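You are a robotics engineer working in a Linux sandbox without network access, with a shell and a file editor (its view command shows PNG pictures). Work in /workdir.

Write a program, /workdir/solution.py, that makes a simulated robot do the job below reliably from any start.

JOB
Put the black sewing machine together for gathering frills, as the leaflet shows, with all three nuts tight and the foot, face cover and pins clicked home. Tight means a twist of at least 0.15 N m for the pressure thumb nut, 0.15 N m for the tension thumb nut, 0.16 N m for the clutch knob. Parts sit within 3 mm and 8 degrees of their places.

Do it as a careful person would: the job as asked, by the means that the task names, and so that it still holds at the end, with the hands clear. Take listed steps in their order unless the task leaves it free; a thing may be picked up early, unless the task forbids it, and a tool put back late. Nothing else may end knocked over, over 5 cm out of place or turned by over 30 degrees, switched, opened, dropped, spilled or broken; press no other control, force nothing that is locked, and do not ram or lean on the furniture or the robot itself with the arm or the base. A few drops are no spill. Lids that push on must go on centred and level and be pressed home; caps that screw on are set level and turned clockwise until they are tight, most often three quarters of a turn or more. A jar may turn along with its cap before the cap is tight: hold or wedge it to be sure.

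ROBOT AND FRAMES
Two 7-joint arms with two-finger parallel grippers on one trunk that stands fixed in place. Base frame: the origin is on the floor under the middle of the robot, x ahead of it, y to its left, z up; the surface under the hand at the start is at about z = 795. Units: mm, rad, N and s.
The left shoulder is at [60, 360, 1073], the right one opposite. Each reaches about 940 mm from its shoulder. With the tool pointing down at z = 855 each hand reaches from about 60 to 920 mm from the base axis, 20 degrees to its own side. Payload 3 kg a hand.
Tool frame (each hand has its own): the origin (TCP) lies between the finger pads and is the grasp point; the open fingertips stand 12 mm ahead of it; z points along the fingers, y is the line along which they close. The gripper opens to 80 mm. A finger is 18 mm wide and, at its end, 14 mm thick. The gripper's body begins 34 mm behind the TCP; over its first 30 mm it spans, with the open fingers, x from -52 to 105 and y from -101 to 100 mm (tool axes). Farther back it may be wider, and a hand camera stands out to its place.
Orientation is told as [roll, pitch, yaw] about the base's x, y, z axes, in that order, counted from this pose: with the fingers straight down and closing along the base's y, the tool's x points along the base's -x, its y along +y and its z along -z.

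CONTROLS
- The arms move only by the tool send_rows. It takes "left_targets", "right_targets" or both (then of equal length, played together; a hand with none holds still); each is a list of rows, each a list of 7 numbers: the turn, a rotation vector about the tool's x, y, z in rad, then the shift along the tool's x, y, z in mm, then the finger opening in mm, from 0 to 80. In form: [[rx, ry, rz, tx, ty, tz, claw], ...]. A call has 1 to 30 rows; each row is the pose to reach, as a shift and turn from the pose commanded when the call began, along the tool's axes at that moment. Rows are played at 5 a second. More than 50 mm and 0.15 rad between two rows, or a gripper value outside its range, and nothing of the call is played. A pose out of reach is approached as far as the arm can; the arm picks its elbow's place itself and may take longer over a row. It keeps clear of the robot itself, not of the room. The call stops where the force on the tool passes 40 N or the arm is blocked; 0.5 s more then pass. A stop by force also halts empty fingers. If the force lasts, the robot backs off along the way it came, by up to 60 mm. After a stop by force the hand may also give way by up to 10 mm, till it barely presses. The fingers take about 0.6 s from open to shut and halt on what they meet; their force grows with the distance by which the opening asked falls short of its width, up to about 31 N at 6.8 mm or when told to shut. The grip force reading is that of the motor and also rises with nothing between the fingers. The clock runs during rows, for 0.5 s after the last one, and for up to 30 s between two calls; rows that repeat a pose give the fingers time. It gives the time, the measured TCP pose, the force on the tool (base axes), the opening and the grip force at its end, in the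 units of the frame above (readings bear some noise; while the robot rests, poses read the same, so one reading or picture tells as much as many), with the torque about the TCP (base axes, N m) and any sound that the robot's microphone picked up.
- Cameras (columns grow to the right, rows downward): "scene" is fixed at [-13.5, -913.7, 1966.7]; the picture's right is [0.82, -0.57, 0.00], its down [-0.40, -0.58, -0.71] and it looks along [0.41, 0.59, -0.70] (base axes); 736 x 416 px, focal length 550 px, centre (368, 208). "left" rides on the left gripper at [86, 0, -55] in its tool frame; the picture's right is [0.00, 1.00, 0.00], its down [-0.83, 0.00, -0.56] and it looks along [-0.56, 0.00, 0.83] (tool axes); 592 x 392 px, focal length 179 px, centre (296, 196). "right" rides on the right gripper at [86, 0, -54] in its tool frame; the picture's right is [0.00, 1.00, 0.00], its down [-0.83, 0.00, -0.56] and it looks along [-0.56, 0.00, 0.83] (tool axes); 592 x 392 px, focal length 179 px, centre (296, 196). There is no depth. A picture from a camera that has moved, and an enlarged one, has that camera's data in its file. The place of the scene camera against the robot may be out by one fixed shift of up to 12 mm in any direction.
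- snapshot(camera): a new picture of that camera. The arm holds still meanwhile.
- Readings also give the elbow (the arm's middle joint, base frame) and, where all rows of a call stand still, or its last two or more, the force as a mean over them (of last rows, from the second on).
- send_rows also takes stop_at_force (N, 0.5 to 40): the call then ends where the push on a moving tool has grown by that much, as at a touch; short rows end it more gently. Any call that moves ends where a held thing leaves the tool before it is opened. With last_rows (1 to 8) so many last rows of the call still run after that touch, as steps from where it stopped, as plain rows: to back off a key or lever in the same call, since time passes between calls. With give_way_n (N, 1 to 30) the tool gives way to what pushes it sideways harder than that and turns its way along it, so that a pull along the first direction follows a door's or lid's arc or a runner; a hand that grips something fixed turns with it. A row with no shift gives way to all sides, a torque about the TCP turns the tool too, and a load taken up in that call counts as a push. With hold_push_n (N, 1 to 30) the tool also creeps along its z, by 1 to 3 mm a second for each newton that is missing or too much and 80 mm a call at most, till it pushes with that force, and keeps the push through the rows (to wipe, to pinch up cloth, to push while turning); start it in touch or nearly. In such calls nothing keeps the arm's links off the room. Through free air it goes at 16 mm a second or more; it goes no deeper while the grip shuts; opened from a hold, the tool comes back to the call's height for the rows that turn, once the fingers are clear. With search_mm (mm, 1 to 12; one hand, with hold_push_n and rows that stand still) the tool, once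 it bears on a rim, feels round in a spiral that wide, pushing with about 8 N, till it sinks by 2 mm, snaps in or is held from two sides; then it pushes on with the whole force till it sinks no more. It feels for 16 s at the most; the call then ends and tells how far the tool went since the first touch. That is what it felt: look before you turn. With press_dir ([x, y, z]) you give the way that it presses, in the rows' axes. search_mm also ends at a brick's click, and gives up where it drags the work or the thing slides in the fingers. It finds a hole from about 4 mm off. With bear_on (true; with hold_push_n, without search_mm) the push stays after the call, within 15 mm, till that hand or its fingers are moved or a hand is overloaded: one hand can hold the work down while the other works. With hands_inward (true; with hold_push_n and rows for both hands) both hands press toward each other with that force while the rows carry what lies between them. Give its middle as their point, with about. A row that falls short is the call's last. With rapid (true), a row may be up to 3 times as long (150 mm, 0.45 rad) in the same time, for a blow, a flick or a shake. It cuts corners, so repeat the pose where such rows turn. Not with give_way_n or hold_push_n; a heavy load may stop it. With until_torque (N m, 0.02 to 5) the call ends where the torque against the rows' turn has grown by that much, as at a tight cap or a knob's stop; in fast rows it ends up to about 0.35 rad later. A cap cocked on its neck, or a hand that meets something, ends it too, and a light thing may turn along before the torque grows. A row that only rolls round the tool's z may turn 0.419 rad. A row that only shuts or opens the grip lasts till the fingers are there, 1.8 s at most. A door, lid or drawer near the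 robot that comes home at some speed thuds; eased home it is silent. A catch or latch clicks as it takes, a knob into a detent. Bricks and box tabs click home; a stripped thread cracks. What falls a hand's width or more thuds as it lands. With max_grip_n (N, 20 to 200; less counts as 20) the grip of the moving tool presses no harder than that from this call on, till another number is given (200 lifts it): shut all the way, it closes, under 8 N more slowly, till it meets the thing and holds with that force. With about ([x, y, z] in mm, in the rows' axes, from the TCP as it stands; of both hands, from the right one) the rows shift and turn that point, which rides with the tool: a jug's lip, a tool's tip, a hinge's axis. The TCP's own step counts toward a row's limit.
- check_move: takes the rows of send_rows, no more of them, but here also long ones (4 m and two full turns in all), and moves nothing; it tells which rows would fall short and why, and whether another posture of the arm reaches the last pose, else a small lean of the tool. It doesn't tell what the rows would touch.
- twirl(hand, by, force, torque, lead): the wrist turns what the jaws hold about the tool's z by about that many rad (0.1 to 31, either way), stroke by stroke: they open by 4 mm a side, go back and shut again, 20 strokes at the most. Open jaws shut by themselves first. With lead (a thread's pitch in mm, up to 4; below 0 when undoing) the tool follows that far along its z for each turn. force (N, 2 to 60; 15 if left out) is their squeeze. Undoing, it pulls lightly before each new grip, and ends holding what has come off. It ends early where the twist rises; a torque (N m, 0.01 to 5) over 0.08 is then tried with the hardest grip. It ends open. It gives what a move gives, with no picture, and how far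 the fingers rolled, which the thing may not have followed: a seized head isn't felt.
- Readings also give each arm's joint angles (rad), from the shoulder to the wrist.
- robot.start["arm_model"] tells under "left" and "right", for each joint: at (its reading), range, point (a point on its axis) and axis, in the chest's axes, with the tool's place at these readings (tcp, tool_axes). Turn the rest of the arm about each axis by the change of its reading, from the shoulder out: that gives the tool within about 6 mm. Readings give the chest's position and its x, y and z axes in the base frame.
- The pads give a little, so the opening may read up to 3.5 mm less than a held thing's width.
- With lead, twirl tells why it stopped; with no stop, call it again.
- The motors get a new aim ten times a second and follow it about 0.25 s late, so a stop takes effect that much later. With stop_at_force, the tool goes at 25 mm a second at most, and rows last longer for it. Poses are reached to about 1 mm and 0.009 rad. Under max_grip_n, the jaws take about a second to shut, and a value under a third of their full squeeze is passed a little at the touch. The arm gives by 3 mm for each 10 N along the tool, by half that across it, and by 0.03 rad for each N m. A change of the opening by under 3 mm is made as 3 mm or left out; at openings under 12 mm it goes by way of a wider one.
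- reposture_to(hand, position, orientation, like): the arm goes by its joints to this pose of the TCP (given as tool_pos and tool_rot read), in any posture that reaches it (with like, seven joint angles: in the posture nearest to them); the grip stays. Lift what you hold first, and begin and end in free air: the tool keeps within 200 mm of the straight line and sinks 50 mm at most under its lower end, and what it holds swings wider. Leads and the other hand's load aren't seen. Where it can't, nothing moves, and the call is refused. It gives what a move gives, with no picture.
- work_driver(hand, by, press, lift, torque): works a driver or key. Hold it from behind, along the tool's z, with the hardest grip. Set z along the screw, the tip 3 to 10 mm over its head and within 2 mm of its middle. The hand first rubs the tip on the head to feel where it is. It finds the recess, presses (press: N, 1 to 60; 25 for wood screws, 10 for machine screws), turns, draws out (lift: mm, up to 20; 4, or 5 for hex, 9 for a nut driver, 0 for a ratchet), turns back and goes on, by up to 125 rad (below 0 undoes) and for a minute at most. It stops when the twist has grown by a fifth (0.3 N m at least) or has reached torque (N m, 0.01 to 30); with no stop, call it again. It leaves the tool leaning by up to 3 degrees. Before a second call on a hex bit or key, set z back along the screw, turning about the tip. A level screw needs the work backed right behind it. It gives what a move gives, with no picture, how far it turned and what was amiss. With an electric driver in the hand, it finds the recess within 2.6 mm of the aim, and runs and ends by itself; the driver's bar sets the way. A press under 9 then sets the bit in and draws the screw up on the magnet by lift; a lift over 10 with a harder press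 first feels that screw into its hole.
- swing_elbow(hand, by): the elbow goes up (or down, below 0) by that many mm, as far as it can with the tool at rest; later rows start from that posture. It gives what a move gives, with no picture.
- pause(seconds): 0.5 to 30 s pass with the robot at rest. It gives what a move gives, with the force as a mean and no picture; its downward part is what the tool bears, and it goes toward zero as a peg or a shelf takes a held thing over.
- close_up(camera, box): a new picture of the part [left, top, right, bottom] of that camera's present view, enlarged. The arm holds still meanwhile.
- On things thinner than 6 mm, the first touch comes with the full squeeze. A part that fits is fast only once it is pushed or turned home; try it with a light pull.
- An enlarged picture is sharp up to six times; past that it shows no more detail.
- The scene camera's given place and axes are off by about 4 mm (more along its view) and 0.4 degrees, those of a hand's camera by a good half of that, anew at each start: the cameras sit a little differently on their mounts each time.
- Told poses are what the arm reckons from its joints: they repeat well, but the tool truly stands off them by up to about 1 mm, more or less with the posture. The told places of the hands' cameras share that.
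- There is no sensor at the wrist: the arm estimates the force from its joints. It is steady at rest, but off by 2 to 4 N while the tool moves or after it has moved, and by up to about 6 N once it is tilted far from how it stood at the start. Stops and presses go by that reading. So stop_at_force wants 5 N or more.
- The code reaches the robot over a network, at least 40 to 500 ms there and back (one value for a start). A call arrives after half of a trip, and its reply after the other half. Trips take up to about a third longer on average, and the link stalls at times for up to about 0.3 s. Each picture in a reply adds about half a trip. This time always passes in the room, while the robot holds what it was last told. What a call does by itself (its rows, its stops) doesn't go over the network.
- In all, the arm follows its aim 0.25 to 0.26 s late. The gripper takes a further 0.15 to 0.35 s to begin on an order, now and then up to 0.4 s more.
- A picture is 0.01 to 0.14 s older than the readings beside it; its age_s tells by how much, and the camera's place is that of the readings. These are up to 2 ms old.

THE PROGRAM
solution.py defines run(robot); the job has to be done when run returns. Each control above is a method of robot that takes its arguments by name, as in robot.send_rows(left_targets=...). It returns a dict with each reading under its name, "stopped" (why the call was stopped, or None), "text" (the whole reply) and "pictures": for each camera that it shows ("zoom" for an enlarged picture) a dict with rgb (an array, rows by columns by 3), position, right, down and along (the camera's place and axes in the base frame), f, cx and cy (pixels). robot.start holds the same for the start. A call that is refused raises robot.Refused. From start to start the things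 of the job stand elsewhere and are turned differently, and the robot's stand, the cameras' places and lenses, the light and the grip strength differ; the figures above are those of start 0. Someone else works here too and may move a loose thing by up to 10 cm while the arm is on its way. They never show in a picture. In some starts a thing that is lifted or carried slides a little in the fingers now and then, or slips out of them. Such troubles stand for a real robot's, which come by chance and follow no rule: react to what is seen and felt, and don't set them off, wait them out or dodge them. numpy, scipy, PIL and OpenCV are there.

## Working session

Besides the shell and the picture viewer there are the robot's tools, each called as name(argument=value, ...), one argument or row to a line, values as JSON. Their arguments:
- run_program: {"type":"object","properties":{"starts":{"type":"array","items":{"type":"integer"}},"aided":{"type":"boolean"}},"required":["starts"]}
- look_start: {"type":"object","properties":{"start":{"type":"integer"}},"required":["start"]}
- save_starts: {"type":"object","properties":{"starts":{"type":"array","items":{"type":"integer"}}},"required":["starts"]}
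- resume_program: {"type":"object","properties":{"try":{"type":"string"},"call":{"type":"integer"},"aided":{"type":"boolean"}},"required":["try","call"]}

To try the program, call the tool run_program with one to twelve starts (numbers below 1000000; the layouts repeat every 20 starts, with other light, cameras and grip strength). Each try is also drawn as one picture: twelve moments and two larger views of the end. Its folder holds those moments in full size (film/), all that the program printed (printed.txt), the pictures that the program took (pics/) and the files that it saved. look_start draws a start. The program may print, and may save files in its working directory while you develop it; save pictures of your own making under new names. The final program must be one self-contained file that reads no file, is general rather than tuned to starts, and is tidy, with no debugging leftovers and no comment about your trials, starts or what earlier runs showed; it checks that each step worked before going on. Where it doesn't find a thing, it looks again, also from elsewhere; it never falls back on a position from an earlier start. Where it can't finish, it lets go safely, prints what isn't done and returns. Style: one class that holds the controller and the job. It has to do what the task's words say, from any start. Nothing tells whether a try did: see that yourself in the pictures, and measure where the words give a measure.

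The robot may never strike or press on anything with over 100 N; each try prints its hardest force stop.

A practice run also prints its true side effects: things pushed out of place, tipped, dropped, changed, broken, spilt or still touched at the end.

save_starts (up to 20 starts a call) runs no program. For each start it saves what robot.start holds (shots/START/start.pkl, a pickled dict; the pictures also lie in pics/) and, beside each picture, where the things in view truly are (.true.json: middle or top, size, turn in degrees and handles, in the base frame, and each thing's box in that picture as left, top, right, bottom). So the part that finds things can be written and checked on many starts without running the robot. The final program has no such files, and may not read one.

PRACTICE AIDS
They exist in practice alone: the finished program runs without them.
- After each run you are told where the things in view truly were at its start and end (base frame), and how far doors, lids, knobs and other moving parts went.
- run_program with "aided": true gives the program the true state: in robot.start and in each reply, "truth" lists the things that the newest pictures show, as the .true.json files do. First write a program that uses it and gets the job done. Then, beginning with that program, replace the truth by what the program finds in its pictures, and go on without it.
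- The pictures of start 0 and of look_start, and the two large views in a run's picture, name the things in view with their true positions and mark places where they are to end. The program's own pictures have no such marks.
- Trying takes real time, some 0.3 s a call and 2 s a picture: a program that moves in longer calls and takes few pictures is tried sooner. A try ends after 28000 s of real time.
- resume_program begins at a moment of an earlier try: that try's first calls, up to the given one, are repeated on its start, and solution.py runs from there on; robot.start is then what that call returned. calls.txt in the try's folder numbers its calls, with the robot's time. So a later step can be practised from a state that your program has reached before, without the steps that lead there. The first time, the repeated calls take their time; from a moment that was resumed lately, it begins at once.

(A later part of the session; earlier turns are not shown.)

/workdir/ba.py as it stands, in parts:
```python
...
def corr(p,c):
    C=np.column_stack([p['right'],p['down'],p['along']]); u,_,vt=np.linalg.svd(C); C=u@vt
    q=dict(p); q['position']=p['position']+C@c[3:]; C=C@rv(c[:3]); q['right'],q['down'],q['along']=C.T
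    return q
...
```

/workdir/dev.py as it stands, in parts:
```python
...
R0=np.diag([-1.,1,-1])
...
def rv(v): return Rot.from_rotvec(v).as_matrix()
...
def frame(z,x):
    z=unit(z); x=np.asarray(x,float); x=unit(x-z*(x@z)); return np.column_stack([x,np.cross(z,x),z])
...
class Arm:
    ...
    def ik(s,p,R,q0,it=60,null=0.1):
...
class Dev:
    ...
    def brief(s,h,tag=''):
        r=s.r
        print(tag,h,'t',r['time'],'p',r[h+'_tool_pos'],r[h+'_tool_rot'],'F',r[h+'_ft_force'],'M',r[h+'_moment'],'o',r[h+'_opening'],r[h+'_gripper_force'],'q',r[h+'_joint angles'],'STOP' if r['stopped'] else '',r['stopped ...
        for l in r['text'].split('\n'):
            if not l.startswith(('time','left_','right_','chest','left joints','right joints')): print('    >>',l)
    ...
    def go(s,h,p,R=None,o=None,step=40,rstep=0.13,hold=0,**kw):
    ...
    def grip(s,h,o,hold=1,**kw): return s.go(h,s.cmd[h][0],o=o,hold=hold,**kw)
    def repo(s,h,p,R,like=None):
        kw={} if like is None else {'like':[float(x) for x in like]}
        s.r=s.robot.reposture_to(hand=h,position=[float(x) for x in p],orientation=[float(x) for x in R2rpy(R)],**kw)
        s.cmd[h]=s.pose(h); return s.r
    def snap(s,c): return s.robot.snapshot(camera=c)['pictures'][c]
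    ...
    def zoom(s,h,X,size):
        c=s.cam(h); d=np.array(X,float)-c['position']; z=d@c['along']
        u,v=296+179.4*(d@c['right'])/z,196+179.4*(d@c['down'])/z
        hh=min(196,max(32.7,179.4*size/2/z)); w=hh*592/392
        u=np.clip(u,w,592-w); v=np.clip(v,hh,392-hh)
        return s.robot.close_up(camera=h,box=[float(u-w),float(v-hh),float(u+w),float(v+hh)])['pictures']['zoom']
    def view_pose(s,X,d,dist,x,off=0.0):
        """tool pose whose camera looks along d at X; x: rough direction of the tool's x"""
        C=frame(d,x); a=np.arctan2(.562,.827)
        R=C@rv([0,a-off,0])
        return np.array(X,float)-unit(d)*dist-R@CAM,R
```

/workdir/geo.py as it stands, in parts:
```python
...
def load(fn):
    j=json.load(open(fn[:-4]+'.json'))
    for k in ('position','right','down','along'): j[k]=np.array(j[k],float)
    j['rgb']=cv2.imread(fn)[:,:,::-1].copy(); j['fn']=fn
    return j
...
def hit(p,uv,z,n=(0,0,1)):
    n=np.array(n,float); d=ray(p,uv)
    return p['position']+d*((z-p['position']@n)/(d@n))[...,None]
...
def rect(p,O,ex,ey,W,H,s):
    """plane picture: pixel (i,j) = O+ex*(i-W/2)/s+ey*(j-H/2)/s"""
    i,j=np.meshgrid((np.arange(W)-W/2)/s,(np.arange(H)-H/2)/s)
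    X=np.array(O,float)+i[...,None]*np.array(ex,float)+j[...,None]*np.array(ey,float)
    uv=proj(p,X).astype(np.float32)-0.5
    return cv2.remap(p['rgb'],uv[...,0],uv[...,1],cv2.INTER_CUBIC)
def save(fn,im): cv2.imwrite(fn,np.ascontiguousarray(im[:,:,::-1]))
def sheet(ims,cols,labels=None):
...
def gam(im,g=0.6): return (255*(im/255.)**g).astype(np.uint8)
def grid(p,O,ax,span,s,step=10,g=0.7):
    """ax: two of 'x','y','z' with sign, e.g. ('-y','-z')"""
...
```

View /workdir/v/a.png

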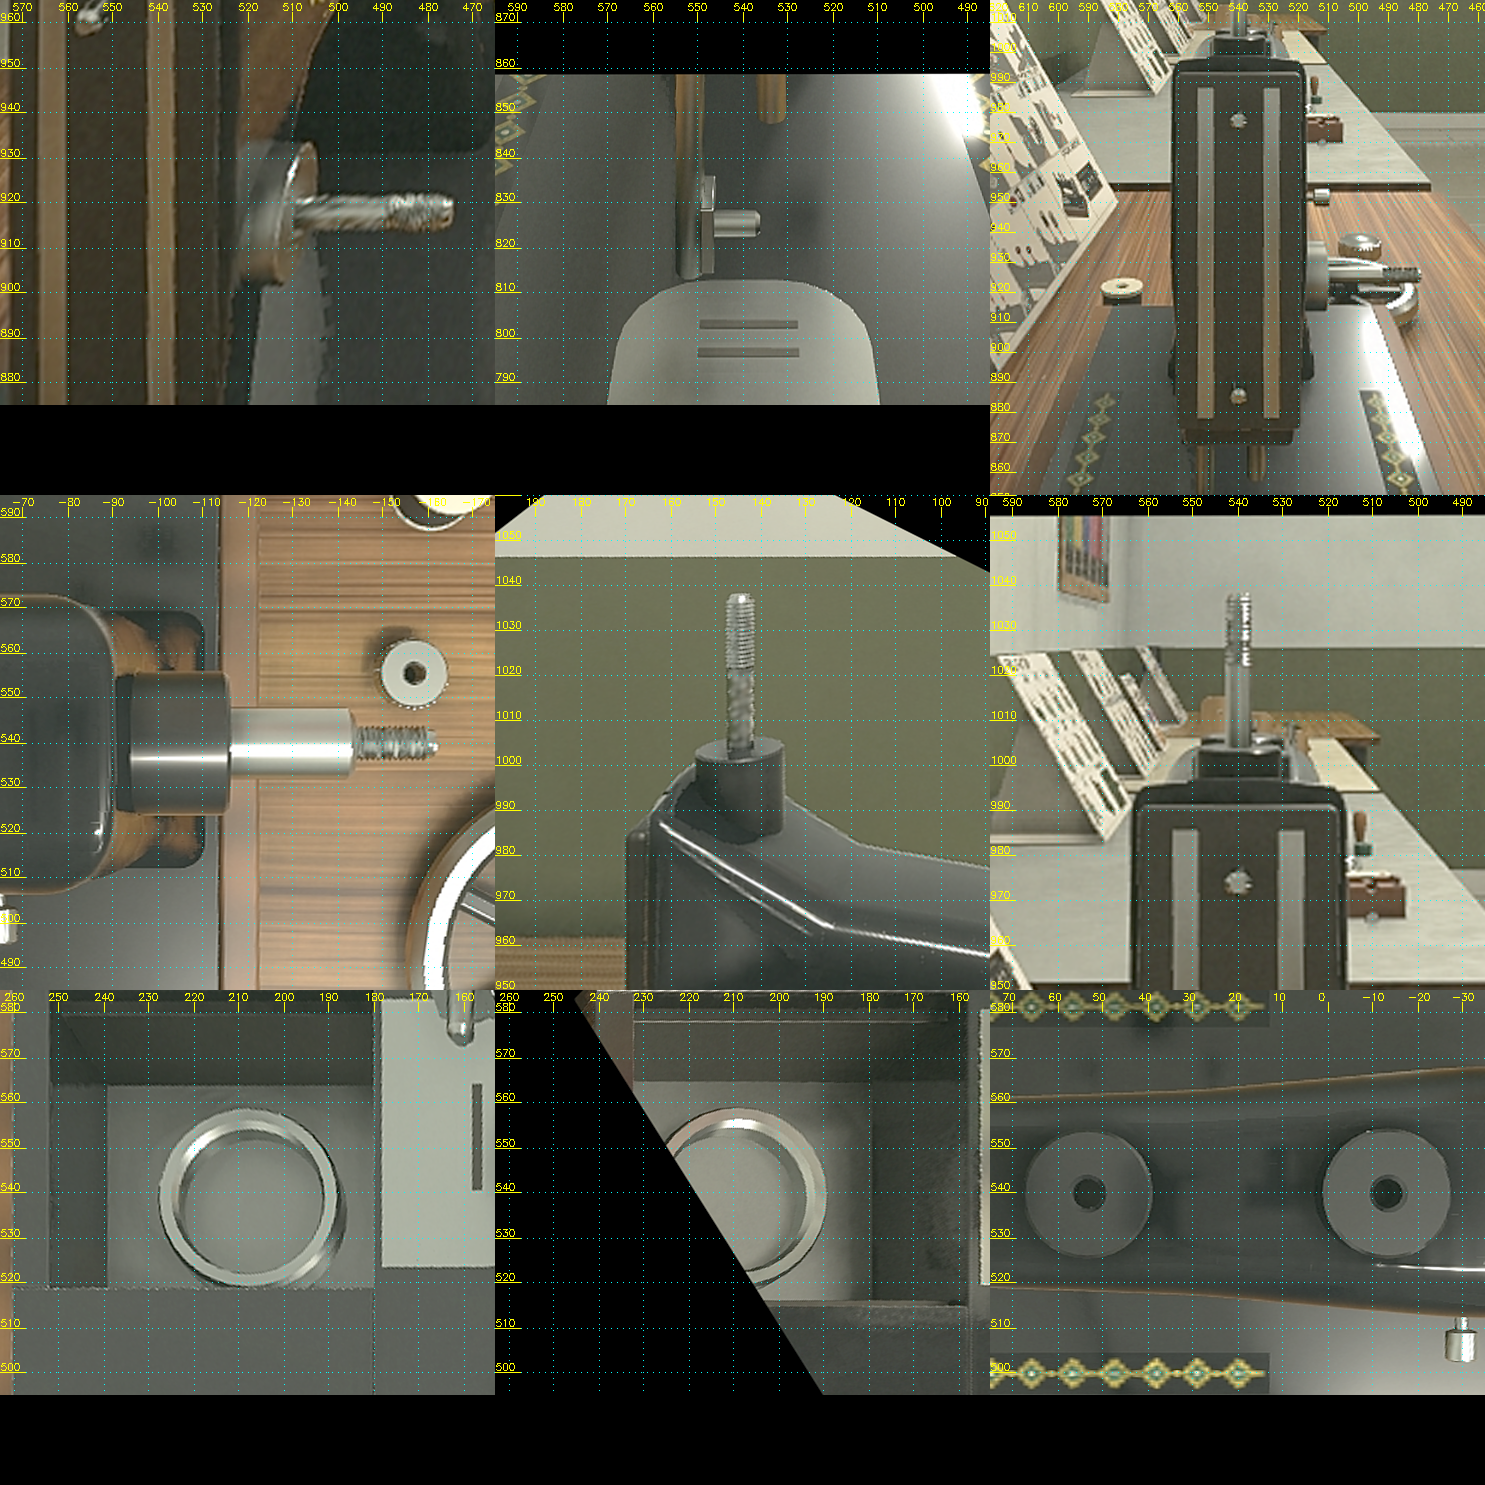

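```bash
cd /workdir; cat > solution.py <<'EOF'
import sys; sys.path.insert(0,'/workdir')
from dev import *
def run(robot):
    D=Dev(robot)
    D.go('right',[420,-300,1200])
    D.go('left',[420,230,1120],o=31)
    p,R=D.view_pose([420,230,1160],[0,1,0],450,[0,0,-1]) 
    R=frame([0,1,0],[0,0,1]); 
    D.go('right',[420,-50,1120],R); D.brief('right')
    for yaw in (0,-np.pi/2,np.pi/2):
        D.go('left',[420,230,1120],rv([0,0,yaw])@R0); D.brief('left')
        D.snap('right')
        D.zoom('right',[420,230,1140],100)
        D.zoom('right',[420,230,1200],250)
    D.go('left',[420,230,1120],R0)
    for o in (0,15,31,80):
        D.grip('left',o); D.brief('left')
        robot.close_up(camera='left',box=[296-110,220,296+110,365])
    robot.close_up(camera='scene',box=[200,30,400,150])
EOF
```

```text
(no output)
```

run_program(
  starts=[0],
)

```text
start 0: the program ran to its end; ended at 34 s after 25 calls; force stops 0; side effects: none; picture: runs/005_start0/film.png
truly, at the start (base frame, mm): bobbin case middle [321.0, 368.0, 745.0], turned 137.0 degrees; wound bobbin middle [806.0, 244.0, 746.0], turned -155.0 degrees; bobbin cover plate middle [397.0, 456.0, 747.0], turned 64.0 degrees; tension disc middle [572.0, 473.0, 758.0], turned -58.0 degrees; tension disc middle [601.0, 426.0, 758.0], turned -58.0 degrees; short spring middle [575.0, -246.0, 746.0], turned 179.0 degrees; spoked hand wheel middle [459.0, -256.0, 754.0], turned -177.0 degrees; clutch washer middle [630.0, 379.0, 758.0], turned -58.0 degrees; spool felt middle [623.0, 504.0, 758.0], turned -58.0 degrees; cotton reel middle [633.0, -201.0, 761.0], turned -52.0 degrees; spool felt middle [652.0, 458.0, 758.0], turned -58.0 degrees; cotton reel middle [783.0, -57.0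, 761.0], turned 154.0 degrees; gathering foot middle [351.0, 225.0, 756.0], turned -128.0 degrees; face cover middle [443.0, 362.0, 751.0], turned -9.0 degrees; pressure thumb nut middle [564.0, -192.0, 748.0], turned 31.0 degrees; tension thumb nut middle [340.0, -86.0, 746.0], turned -176.0 degrees
truly, at the end (base frame, mm): bobbin case middle [321.0, 368.0, 745.0], turned 137.0 degrees; wound bobbin middle [806.0, 244.0, 746.0], turned -155.0 degrees; bobbin cover plate middle [397.0, 456.0, 747.0], turned 64.0 degrees; tension disc middle [572.0, 473.0, 758.0], turned -58.0 degrees; tension disc middle [601.0, 426.0, 758.0], turned -58.0 degrees; short spring middle [575.0, -246.0, 746.0], turned 179.0 degrees; spoked hand wheel middle [459.0, -256.0, 754.0], turned -177.0 degrees; clutch washer middle [630.0, 379.0, 758.0], turned -58.0 degrees; spool felt middle [623.0, 504.0, 758.0], turned -58.0 degrees; cotton reel middle [633.0, -201.0, 761.0], turned -52.0 degrees; spool felt middle [652.0, 458.0, 758.0], turned -58.0 degrees; cotton reel middle [783.0, -57.0, 761.0], turned 154.0 degrees; gathering foot middle [351.0, 225.0, 756.0], turned -128.0 degrees; face cover middle [443.0, 362.0, 751.0], turned -9.0 degrees; pressure thumb nut middle [564.0, -192.0, 748.0], turned 31.0 degrees; tension thumb nut middle [340.0, -86.0, 746.0], turned -176.0 degrees
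 right t 8.6 p [420.1, -50.5, 1119.7] [1.311, 1.571, -0.26] F [-1.0, -1.1, -1.0] M [0.34, -0.16, 0.0] o 80.2 0.1 q [0.618, -0.302, -0.272, 2.651, 1.778, 1.264, 0.735]  
 left t 9.6 p [419.8, 229.7, 1120.4] [0.003, 0.002, 0.002] F [-0.8, -0.4, -0.6] M [-0.14, -0.17, 0.0] o 31.5 0.0 q [-0.035, -0.578, 0.33, 2.471, 0.185, 1.23, 0.183]  
 left t 14.2 p [419.7, 229.7, 1119.9] [0.0, 0.002, -1.574] F [-0.3, 0.2, 0.7] M [-0.14, 0.13, 0.12] o 31.5 0.0 q [0.278, -0.546, 0.061, 2.478, 0.033, 1.21, -1.257]  
 left t 21.2 p [419.6, 230.0, 1120.3] [0.002, -0.002, 1.57] F [0.5, 0.4, -0.2] M [-0.25, 0.05, -0.03] o 31.5 0.0 q [-0.386, -0.682, 0.613, 2.461, 0.384, 1.292, 1.573]  
 left t 27.3 p [420.2, 229.5, 1120.5] [0.0, 0.002, 0.0] F [0.4, 0.4, -0.6] M [0.06, 0.08, 0.12] o 0.0 21.9 q [-0.028, -0.574, 0.323, 2.471, 0.185, 1.23, 0.183]  
 left t 29.3 p [420.2, 229.5, 1120.5] [0.0, 0.002, 0.0] F [0.5, 0.2, -0.6] M [0.07, 0.09, 0.12] o 14.8 0.1 q [-0.028, -0.574, 0.323, 2.471, 0.185, 1.23, 0.183]  
 left t 31.0 p [420.2, 229.5, 1120.5] [0.0, 0.002, 0.0] F [0.5, 0.3, -0.5] M [0.06, 0.09, 0.13] o 31.2 0.1 q [-0.028, -0.574, 0.323, 2.471, 0.185, 1.23, 0.183]  
 left t 33.2 p [420.2, 229.5, 1120.5] [0.0, 0.002, 0.0] F [0.3, 0.2, -0.5] M [0.08, 0.07, 0.13] o 80.2 0.1 q [-0.028, -0.574, 0.323, 2.471, 0.185, 1.23, 0.183]
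```

```bash
cd /workdir; ls runs/005_start0/pics/*.png | tr '\n' ' '; python3 -c "
from geo import *
from ba import corr
c=np.array([0.002,-0.003,-0.004,-0.807,0.234,0.805])
Z=[corr(load(f),c) for f in sorted(glob.glob('runs/005_start0/pics/*zoom.png'))]
S=[corr(load(f),c) for f in sorted(glob.glob('runs/005_start0/pics/*right.png'))][1:]
for p in Z+S: p['position']=p['position']-[419.8,229.7,1120.2]
ims=[grid(Z[0],[0,-25,20],('x','-z'),(110,90),5),grid(Z[2],[0,-9,20],('x','-z'),(140,90),5),grid(S[0],[0,0,120],('x','-z'),(340,300),2,20),grid(S[1],[0,0,120],('x','-z'),(340,300),2,20)]
save('v/a.png',sheet(ims,2))
save('v/b.png',sheet([gam(p['rgb']) for p in Z[6:10]],2))
"
```

```text
runs/005_start0/pics/000_left.png runs/005_start0/pics/000_right.png runs/005_start0/pics/000_scene.png runs/005_start0/pics/006_right.png runs/005_start0/pics/007_zoom.png runs/005_start0/pics/008_zoom.png runs/005_start0/pics/011_right.png runs/005_start0/pics/012_zoom.png runs/005_start0/pics/013_zoom.png runs/005_start0/pics/016_right.png runs/005_start0/pics/017_zoom.png runs/005_start0/pics/018_zoom.png runs/005_start0/pics/022_zoom.png runs/005_start0/pics/024_zoom.png runs/005_start0/pics/026_zoom.png runs/005_start0/pics/029_zoom.png runs/005_start0/pics/030_zoom.png 
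```

View /workdir/v/a.png

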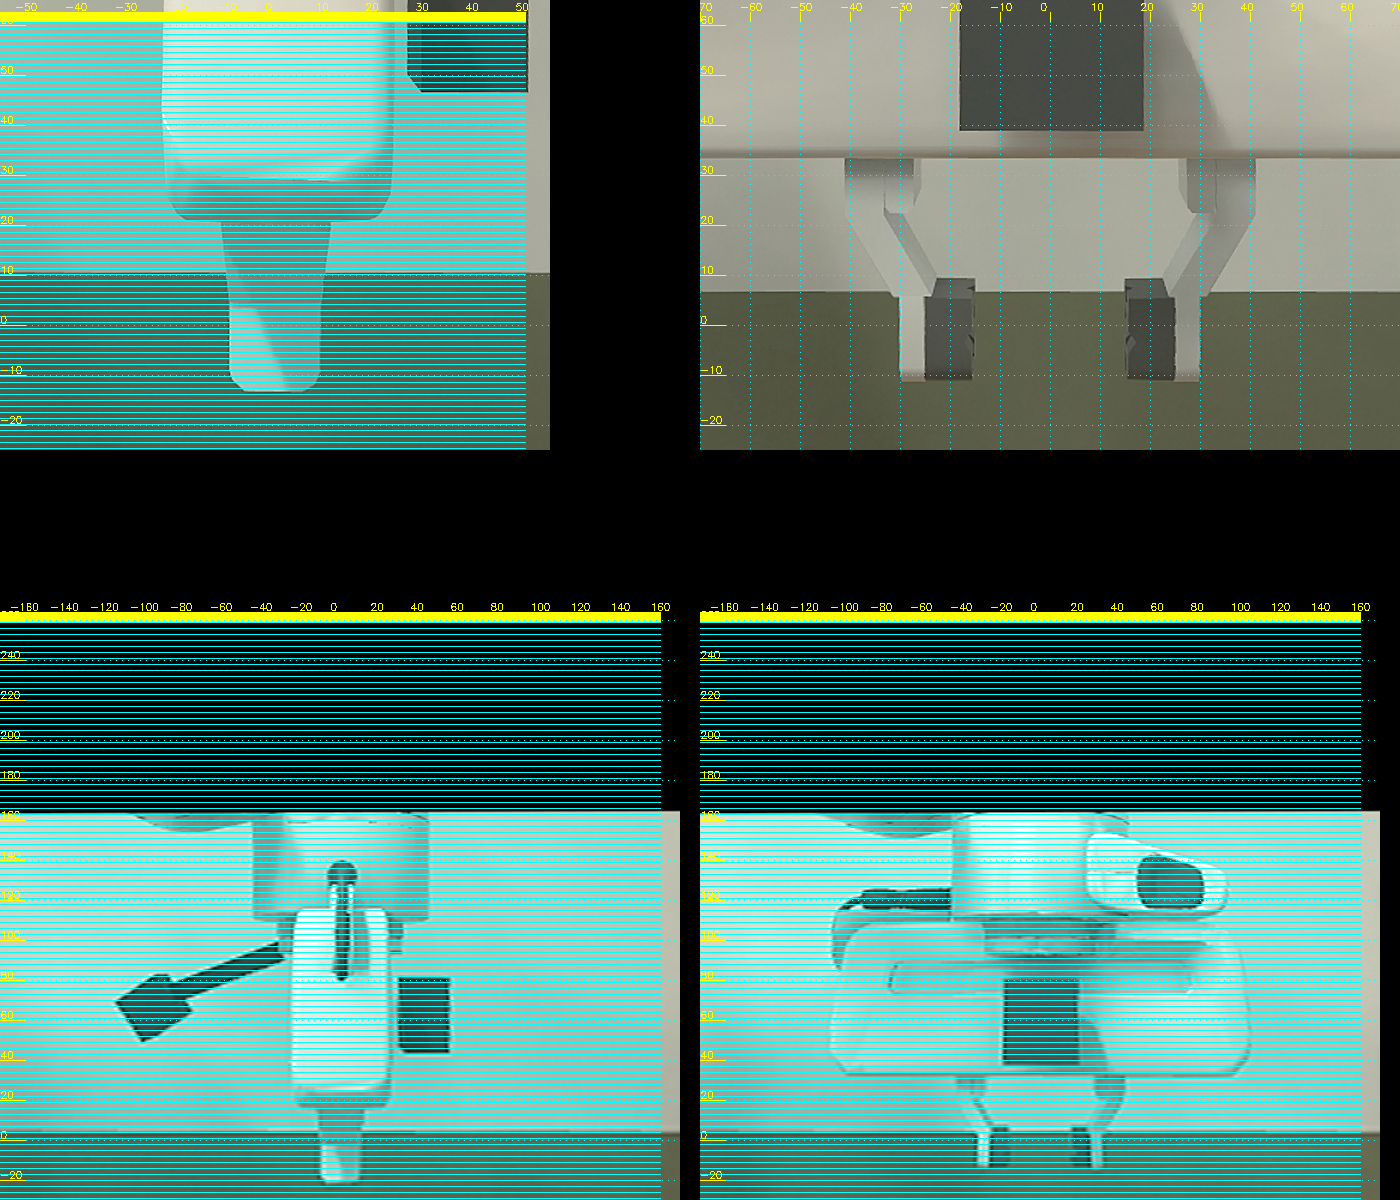

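View /workdir/v/b.png

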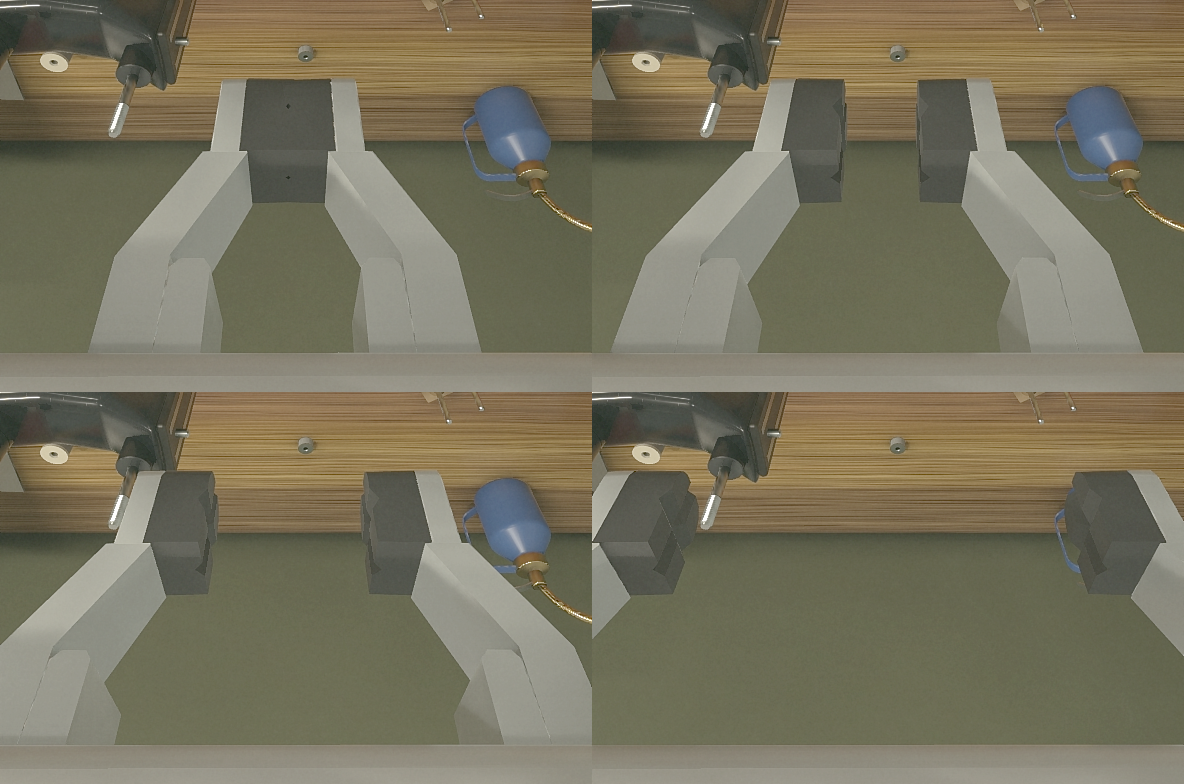

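```bash
cd /workdir; cat > lay.py <<'EOF'
from geo import *
ims=[];M={}
for s in range(20):
    d=pickle.load(open(f'shots/{s}/start.pkl','rb'))['pictures']
    best=(0,)
    acc=0
    for c in ('left','right'):
        im=rect(d[c],[550,50,800.3],[0,-1,0],[-1,0,0],1000,600,1).astype(np.float32)
        y=np.clip((im[...,1]-im[...,2])-1.0*np.maximum(0,im[...,0]-im[...,1]-8),0,40)*(im.sum(2)<450)
        dark=(im.max(2)<90)&(im.max(2)>0)&(im[...,0]<im[...,1]+12)
        acc=acc+y*cv2.blur(dark.astype(np.float32),(1,25))
    for a in np.arange(-8,8.1,0.5):
        T=np.zeros((240,420),np.float32)
        for sx in (-71.5,71.5):
            cv2.line(T,(210-167,int(120+sx)),(210+70,int(120+sx)),1,7)
        T=cv2.warpAffine(T,cv2.getRotationMatrix2D((210,120),a,1),(420,240))
        m=cv2.matchTemplate(acc.astype(np.float32),T,cv2.TM_CCOEFF_NORMED); k=np.unravel_index(m.argmax(),m.shape)
        if m.max()>best[0]: best=(m.max(),550-(k[0]+120-300),50-(k[1]+210-500),a)
    print(s,np.round(best,2)); M[s]=best[1:]
    a=rect(d['right'],[best[1]+80,best[2]-30,740],[0,-1,0],[-1,0,0],490,290,0.33)
    ims.append(a)
pickle.dump(M,open('M.pkl','wb'))
save('v/a.png',sheet(ims[:18],3,list(range(20))))
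EOF
python3 lay.py
```

```text
0 [ 6.10e-01  5.39e+02  7.00e+01 -5.00e-01]
1 [  0.55 489.   123.    -0.5 ]
2 [5.60e-01 5.39e+02 1.69e+02 5.00e-01]
3 [ 5.50e-01  6.39e+02 -8.00e+01 -5.00e-01]
4 [ 4.70e-01  6.38e+02 -2.90e+01 -5.00e-01]
5 [ 7.00e-01  5.91e+02 -7.90e+01  5.00e-01]
6 [7.40e-01 5.41e+02 2.40e+01 5.00e-01]
7 [ 6.10e-01  5.38e+02 -1.29e+02  5.00e-01]
8 [ 3.80e-01  4.89e+02  3.40e+02 -5.00e-01]
9 [ 2.90e-01  5.82e+02 -2.90e+01  5.00e-01]
10 [  0.68 440.    70.    -0.5 ]
11 [5.60e-01 5.38e+02 2.69e+02 5.00e-01]
12 [  0.55 441.   -33.    -0.5 ]
13 [  0.54 486.   121.    -0.5 ]
14 [  0.6 487.   23.    0.5]
15 [  0.72 443.    69.    -0.5 ]
16 [ 5.70e-01  6.36e+02  7.10e+01 -5.00e-01]
17 [ 5.00e-01  5.91e+02  2.17e+02 -5.00e-01]
18 [ 5.3e-01  6.4e+02 -2.7e+01  5.0e-01]
19 [ 5.40e-01  6.38e+02  6.70e+01 -5.00e-01]
```

View /workdir/v/a.png

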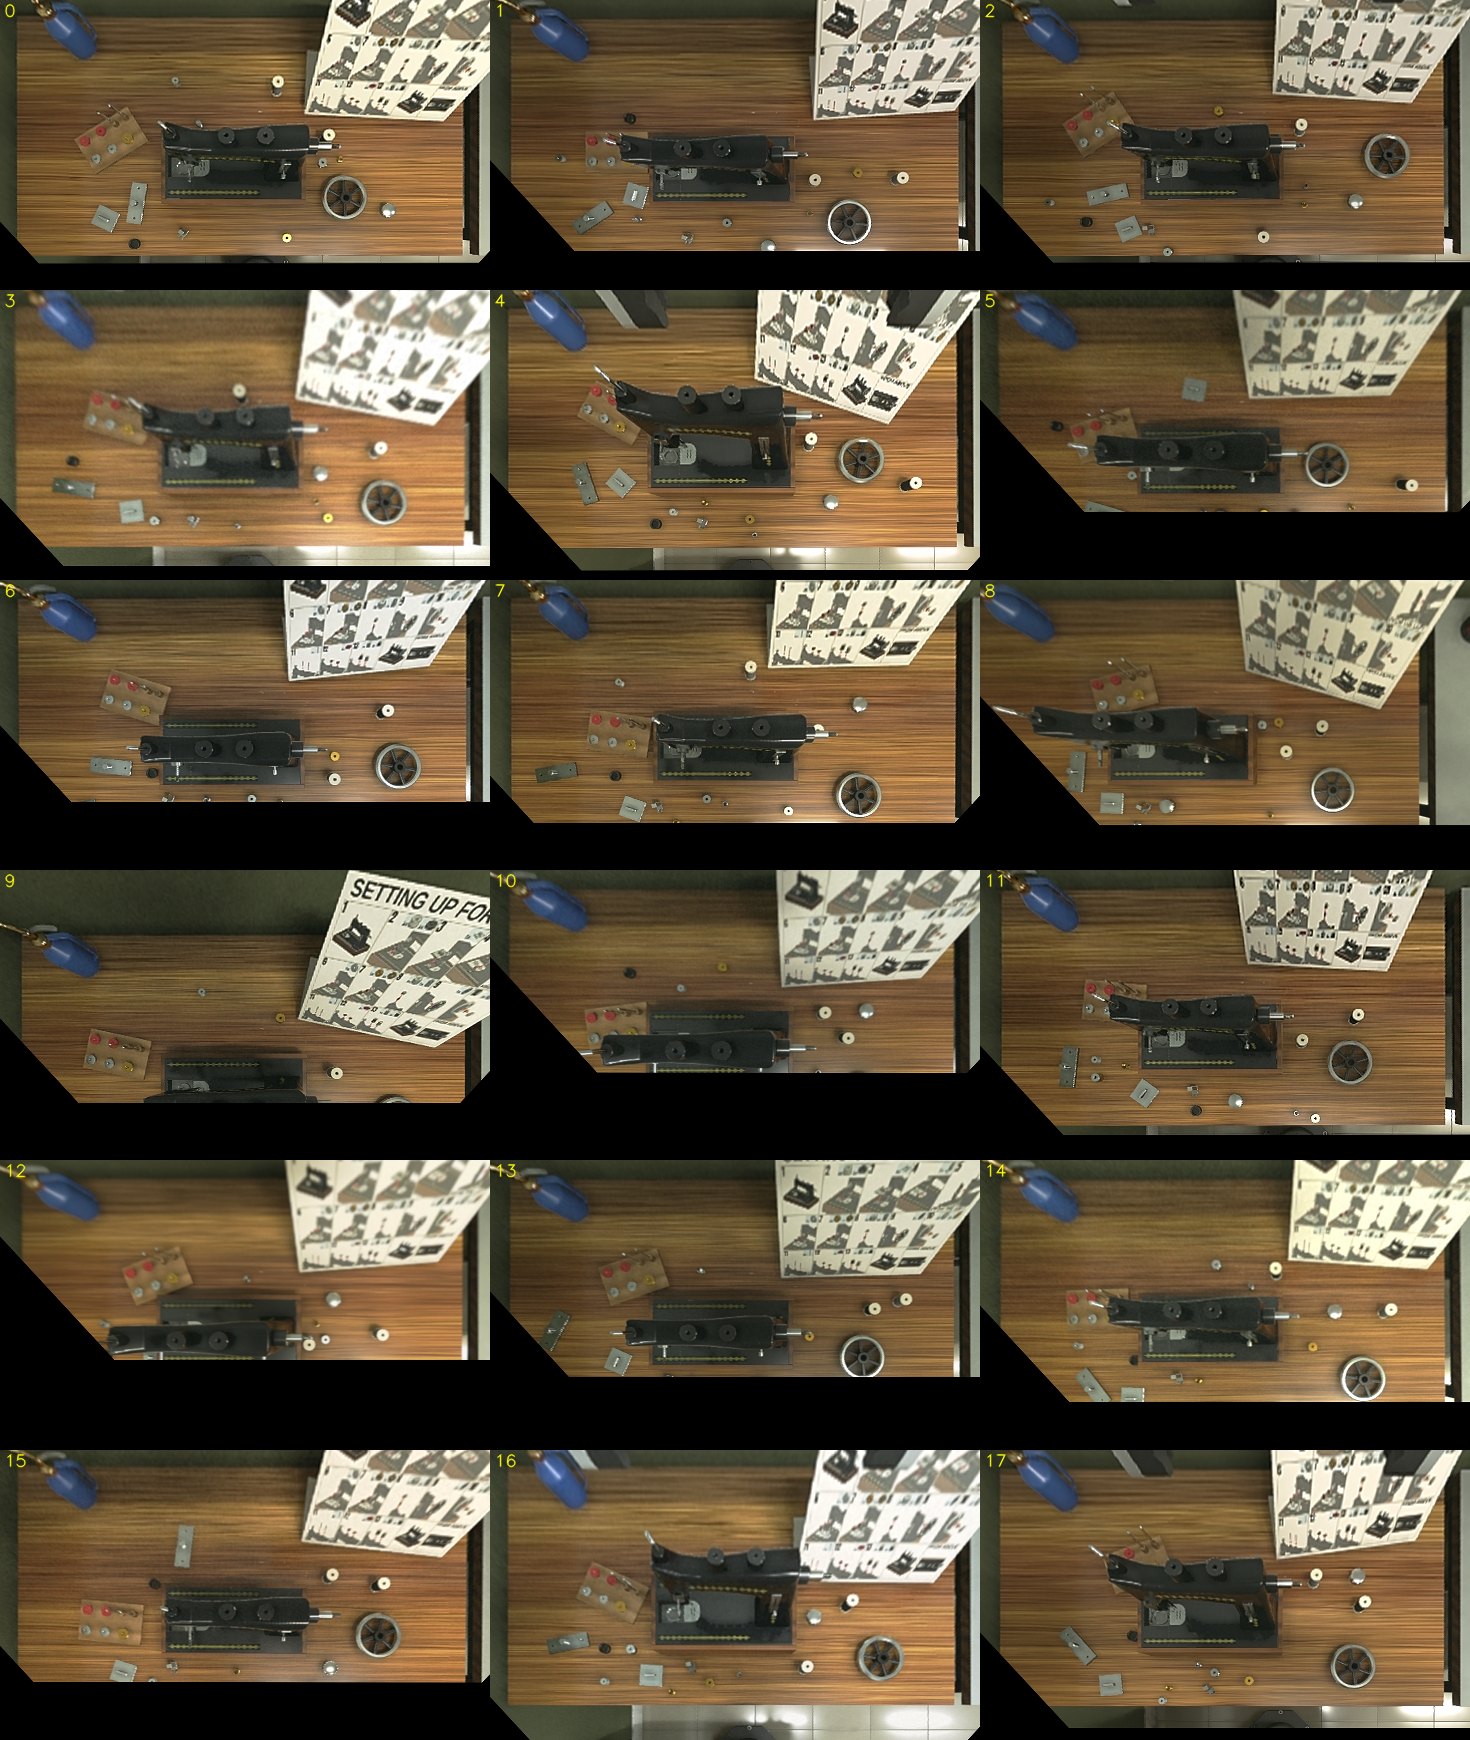

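```bash
cd /workdir; cat > solution.py <<'EOF'
import sys; sys.path.insert(0,'/workdir')
from dev import *
def run(robot):
    D=Dev(robot)
    A={h:Arm(robot.start['arm_model'][h],np.array(robot.start['chest position'])) for h in ('left','right')}
    def go(h,p,R):
        q,e=A[h].ik(np.array(p,float),R,D.r[h+'_joint angles'])
        try: D.repo(h,p,R,q)
        except robot.Refused as ex: print('refused',ex)
        print('plan',q.round(2),round(e,1)); D.brief(h)
    Ry=lambda d: rv([0,-np.radians(d),0]); Rz=lambda d: rv([0,0,np.radians(d)])
    go('right',[640,-330,1060],Ry(20)@R0)
    for X in [(860,-300,905),(860,-390,905),(860,-470,905),(790,-230,845),(790,-300,845),(740,-370,780)]: D.zoom('right',X,60)
    go('right',[400,-300,1100],R0)
    # low views, camera down
    h='left'
    go(h,[480,420,950],R0)
    go(h,[500,470,850],Ry(45)@R0)
    for X in [(572,473,758),(630,379,758),(690,400,790),(623,504,758)]: D.zoom(h,X,40)
    D.zoom(h,(650,420,780),110)
    go(h,[480,450,950],R0)
    go(h,[330,330,870],Rz(-80)@Ry(40)@R0)
    D.zoom(h,(351,225,756),45); D.zoom(h,(340,-86,756),45);D.zoom(h,(480,100,850),250); D.snap(h)
    go(h,[400,450,1000],R0)
    go(h,[400,560,850],Rz(-90)@Ry(45)@R0)
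    D.zoom(h,(397,456,747),45); D.zoom(h,(443,362,751),60); D.zoom(h,(321,368,745),40)
    go(h,[400,450,1100],R0)
    h='right'
    go(h,[350,-450,950],R0)
    go(h,[440,-500,850],Rz(90)@Ry(45)@R0)
    D.zoom(h,(459,-256,754),60); D.zoom(h,(420,-390,750),45)
    go(h,[350,-300,1050],R0)
    go(h,[330,-50,1000],R0)
    go(h,[370,20,980],Ry(50)@R0)
    D.snap(h); D.zoom(h,(540,120,880),200); D.zoom(h,(540,-50,880),200)
    go(h,[400,-100,1150],R0)
EOF
python3 -c "
from geo import *
d=pickle.load(open('shots/2/start.pkl','rb'))['pictures']['scene']
for uv in [(230,805-416),(180,590-416),(165,530-416),(135,520-416),(225,550-416)]: print(hit(d,uv,0,(0,1,0)).round())
for uv in [(118,735-416),(330,740-416),(165,700-416)]: print(hit(d,uv,740).round())
"
```

```text
[-162.    0.  732.]
[-153.   -0. 1442.]
[-153.    0. 1576.]
[-205.    0. 1618.]
[ -28.    0. 1474.]
[-200.  455.  740.]
[173. -77. 740.]
[-20. 462. 740.]
```

run_program(
  starts=[0],
)

```text
start 0: the program ran to its end; ended at 49 s after 38 calls; force stops 0; side effects: none; picture: runs/006_start0/film.png
truly, at the start (base frame, mm): bobbin case middle [321.0, 368.0, 745.0], turned 137.0 degrees; wound bobbin middle [806.0, 244.0, 746.0], turned -155.0 degrees; bobbin cover plate middle [397.0, 456.0, 747.0], turned 64.0 degrees; tension disc middle [572.0, 473.0, 758.0], turned -58.0 degrees; tension disc middle [601.0, 426.0, 758.0], turned -58.0 degrees; short spring middle [575.0, -246.0, 746.0], turned 179.0 degrees; spoked hand wheel middle [459.0, -256.0, 754.0], turned -177.0 degrees; clutch washer middle [630.0, 379.0, 758.0], turned -58.0 degrees; spool felt middle [623.0, 504.0, 758.0], turned -58.0 degrees; cotton reel middle [633.0, -201.0, 761.0], turned -52.0 degrees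; spool felt middle [652.0, 458.0, 758.0], turned -58.0 degrees; cotton reel middle [783.0, -57.0, 761.0], turned 154.0 degrees; gathering foot middle [351.0, 225.0, 756.0], turned -128.0 degrees; face cover middle [443.0, 362.0, 751.0], turned -9.0 degrees; pressure thumb nut middle [564.0, -192.0, 748.0], turned 31.0 degrees; tension thumb nut middle [340.0, -86.0, 746.0], turned -176.0 degrees
truly, at the end (base frame, mm): bobbin case middle [321.0, 368.0, 745.0], turned 137.0 degrees; wound bobbin middle [806.0, 244.0, 746.0], turned -155.0 degrees; bobbin cover plate middle [397.0, 456.0, 747.0], turned 64.0 degrees; tension disc middle [572.0, 473.0, 758.0], turned -58.0 degrees; tension disc middle [601.0, 426.0, 758.0], turned -58.0 degrees; short spring middle [575.0, -246.0, 746.0], turned 179.0 degrees; spoked hand wheel middle [459.0, -256.0, 754.0], turned -177.0 degrees; clutch washer middle [630.0, 379.0, 758.0], turned -58.0 degrees; spool felt middle [623.0, 504.0, 758.0], turned -58.0 degrees; cotton reel middle [633.0, -201.0, 761.0], turned -52.0 degrees; spool felt middle [652.0, 458.0, 758.0], turned -58.0 degrees; cotton reel middle [783.0, -57.0, 761.0], turned 154.0 degrees; gathering foot middle [351.0, 225.0, 756.0], turned -128.0 degrees; face cover middle [443.0, 362.0, 751.0], turned -9.0 degrees; pressure thumb nut middle [564.0, -192.0, 748.0], turned 31.0 degrees; tension thumb nut middle [340.0, -86.0, 746.0], turned -176.0 degrees
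s blocked (hand on something outside); the commanded pose is now the measured one
    >> the left wrist leant on something, up to 36 N
    >> hardest press of base, trunk or arm so far: 36 N
    >> stops so far: 4
    >> stopped (left hand): the arm was blocked (hand on something outside); the commanded pose is now the measured one
plan [-2.1   1.27  2.22  2.51 -0.87  1.68  0.56] 0.0
 left t 29.8 p [399.5, 449.9, 1100.2] [-0.003, 0.004, 0.002] F [0.6, 0.8, -0.4] M [-0.16, 0.13, -0.11] o 80.2 0.1 q [-2.101, 1.267, 2.224, 2.512, -0.862, 1.672, 0.553]  
    >> the left wrist leant on something, up to 14 N
    >> hardest press of base, trunk or arm so far: 36 N
    >> stops so far: 4
plan [ 0.33 -0.74 -0.76  2.94 -0.64  0.89  0.16] 0.0
 right t 31.9 p [350.1, -449.9, 950.2] [0.0, 0.002, -0.002] F [-0.3, -0.3, -0.8] M [0.12, -0.13, 0.07] o 80.2 0.1 q [0.339, -0.738, -0.763, 2.941, -0.641, 0.895, 0.161]  
    >> hardest press of base, trunk or arm so far: 36 N
    >> stops so far: 4
plan [ 1.18 -0.97 -1.89  2.43 -0.36  0.94 -1.89] 0.0
 right t 35.6 p [440.4, -500.3, 850.0] [-0.004, -0.787, 1.572] F [-0.9, -0.8, -1.6] M [0.29, -0.1, -0.05] o 80.2 0.1 q [1.176, -0.986, -1.885, 2.429, -0.377, 0.946, -1.88]  
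    >> hardest press of base, trunk or arm so far: 36 N
    >> stops so far: 4
plan [ 0.3  -0.82 -0.1   2.84 -0.08  1.12  0.27] 0.0
 right t 40.2 p [350.1, -300.4, 1049.6] [-0.004, 0.0, 0.0] F [0.1, -0.8, 0.2] M [0.22, 0.0, 0.06] o 80.2 0.1 q [0.291, -0.817, -0.086, 2.836, -0.072, 1.122, 0.265]  
    >> hardest press of base, trunk or arm so far: 36 N
    >> stops so far: 4
plan [ 0.38 -0.35  0.48  2.6   0.21  0.86  0.69] 0.0
 right t 42.1 p [329.6, -49.3, 1000.0] [-0.003, 0.0, -0.004] F [-0.2, -1.1, -0.9] M [0.04, -0.13, 0.03] o 80.2 0.1 q [0.382, -0.351, 0.476, 2.602, 0.206, 0.867, 0.702]  
    >> hardest press of base, trunk or arm so far: 36 N
    >> stops so far: 4
plan [-0.41 -0.98  1.63  2.65  0.62  0.21  0.79] 0.0
 right t 45.0 p [370.6, 20.1, 979.8] [0.005, -0.869, -0.005] F [-0.7, -2.3, 1.1] M [0.07, -0.07, 0.26] o 80.2 0.0 q [-0.414, -0.969, 1.63, 2.651, 0.618, 0.206, 0.792]  
    >> hardest press of base, trunk or arm so far: 36 N
    >> stops so far: 4
plan [-0.23 -0.58  0.72  2.28  0.38  1.34  0.32] 0.0
 right t 48.7 p [400.5, -100.4, 1149.8] [0.004, 0.0, -0.002] F [0.7, 0.2, -0.3] M [-0.09, 0.17, -0.1] o 80.2 0.1 q [-0.223, -0.578, 0.721, 2.278, 0.382, 1.335, 0.319]  
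    >> hardest press of base, trunk or arm so far: 36 N
    >> stops so far: 4
```

```bash
cd /workdir; grep -v "stops so far\|hardest press" runs/006_start0/printed.txt | cut -c1-200 | head -24; python3 -c "
from geo import *
fs=sorted(glob.glob('runs/006_start0/pics/*zoom.png')); print(len(fs))
save(f'v/s0.png',sheet([gam(load(f)['rgb'],0.9)[::-1,::-1] for f in fs[:6]],2,[f[-12:-9] for f in fs[:6]]))
save(f'v/s1.png',sheet([gam(load(f)['rgb'],0.7)[::-1,::-1] for f in fs[6:]],3,[f[-12:-9] for f in fs[6:]]))
"
```

```text
plan [ 0.36 -0.03 -0.3   2.26 -0.05  0.57  0.09] 0.0
 right t 2.2 p [639.5, -330.1, 1059.6] [0.0, -0.349, -0.002] F [0.6, -0.9, 1.0] M [0.18, 0.18, 0.11] o 80.2 0.1 q [0.272, -0.035, -0.218, 2.257, -0.049, 0.571, 0.091]  
plan [ 0.32 -0.67 -0.12  2.61 -0.08  1.19  0.25] 0.0
 right t 6.6 p [400.0, -299.9, 1100.5] [0.004, -0.002, 0.002] F [-0.3, 0.3, -0.1] M [0.02, -0.1, -0.06] o 80.2 0.1 q [0.314, -0.67, -0.122, 2.615, -0.079, 1.192, 0.244]  
plan [-0.19 -0.17  0.05  2.62  0.01  0.7  -0.15] 0.0
 left t 8.7 p [480.3, 419.7, 950.1] [0.002, 0.0, -0.002] F [-0.5, 0.0, 0.7] M [-0.09, 0.16, -0.07] o 80.2 0.0 q [-0.173, -0.175, 0.031, 2.618, 0.007, 0.696, -0.148]  
plan [-0.96  0.48  0.56  2.84 -0.18 -0.58 -0.38] 126.6
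 left t 12.2 p [527.6, 445.9, 818.0] [0.232, -0.377, -0.571] F [-0.7, -0.1, 0.8] M [0.0, -0.12, -0.05] o 80.2 0.1 q [-1.695, 1.047, 1.206, 2.498, -1.967, 0.646, 0.487] STOP stopped (left hand): the ar
    >> the left forearm leant on something, up to 42 N
    >> stopped (left hand): the arm was blocked; the commanded pose is now the measured one
plan [-1.94  0.9   1.75  2.52 -1.02  1.14  0.51] 0.0
 left t 16.1 p [527.2, 446.3, 818.5] [0.23, -0.373, -0.56] F [1.1, 0.1, -0.4] M [0.07, 0.12, -0.23] o 80.2 0.0 q [-1.677, 1.012, 1.197, 2.494, -1.957, 0.623, 0.51] STOP stopped (left hand): the arm wa
    >> the left forearm leant on something, up to 38 N
    >> stopped (left hand): the arm was blocked; the commanded pose is now the measured one
refused it found no way there; nothing moved
plan [-2.35  1.11  1.35  3.04 -1.    0.66 -1.2 ] 16.2
 left t 16.1 p [527.2, 446.3, 818.5] [0.23, -0.373, -0.56] F [1.1, 0.1, -0.4] M [0.07, 0.12, -0.23] o 80.2 0.0 q [-1.677, 1.012, 1.197, 2.494, -1.957, 0.623, 0.51] STOP stopped (left hand): the arm wa
    >> the left forearm leant on something, up to 38 N
    >> stopped (left hand): the arm was blocked; the commanded pose is now the measured one
plan [-2.18  1.23  2.01  2.68 -1.03  1.45  0.55] 0.0
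 left t 19.8 p [527.4, 447.7, 824.2] [0.22, -0.369, -0.53] F [0.3, -0.5, 0.2] M [-0.01, 0.17, -0.18] o 80.2 0.0 q [-1.707, 1.04, 1.232, 2.505, -1.929, 0.67, 0.499] STOP stopped (left hand): the arm wa
    >> the left forearm leant on something, up to 11 N
    >> stopped (left hand): the arm was blocked; the commanded pose is now the measured one
plan [-1.91  0.63  1.1   2.4   0.01  1.01 -2.3 ] 0.0
21
```

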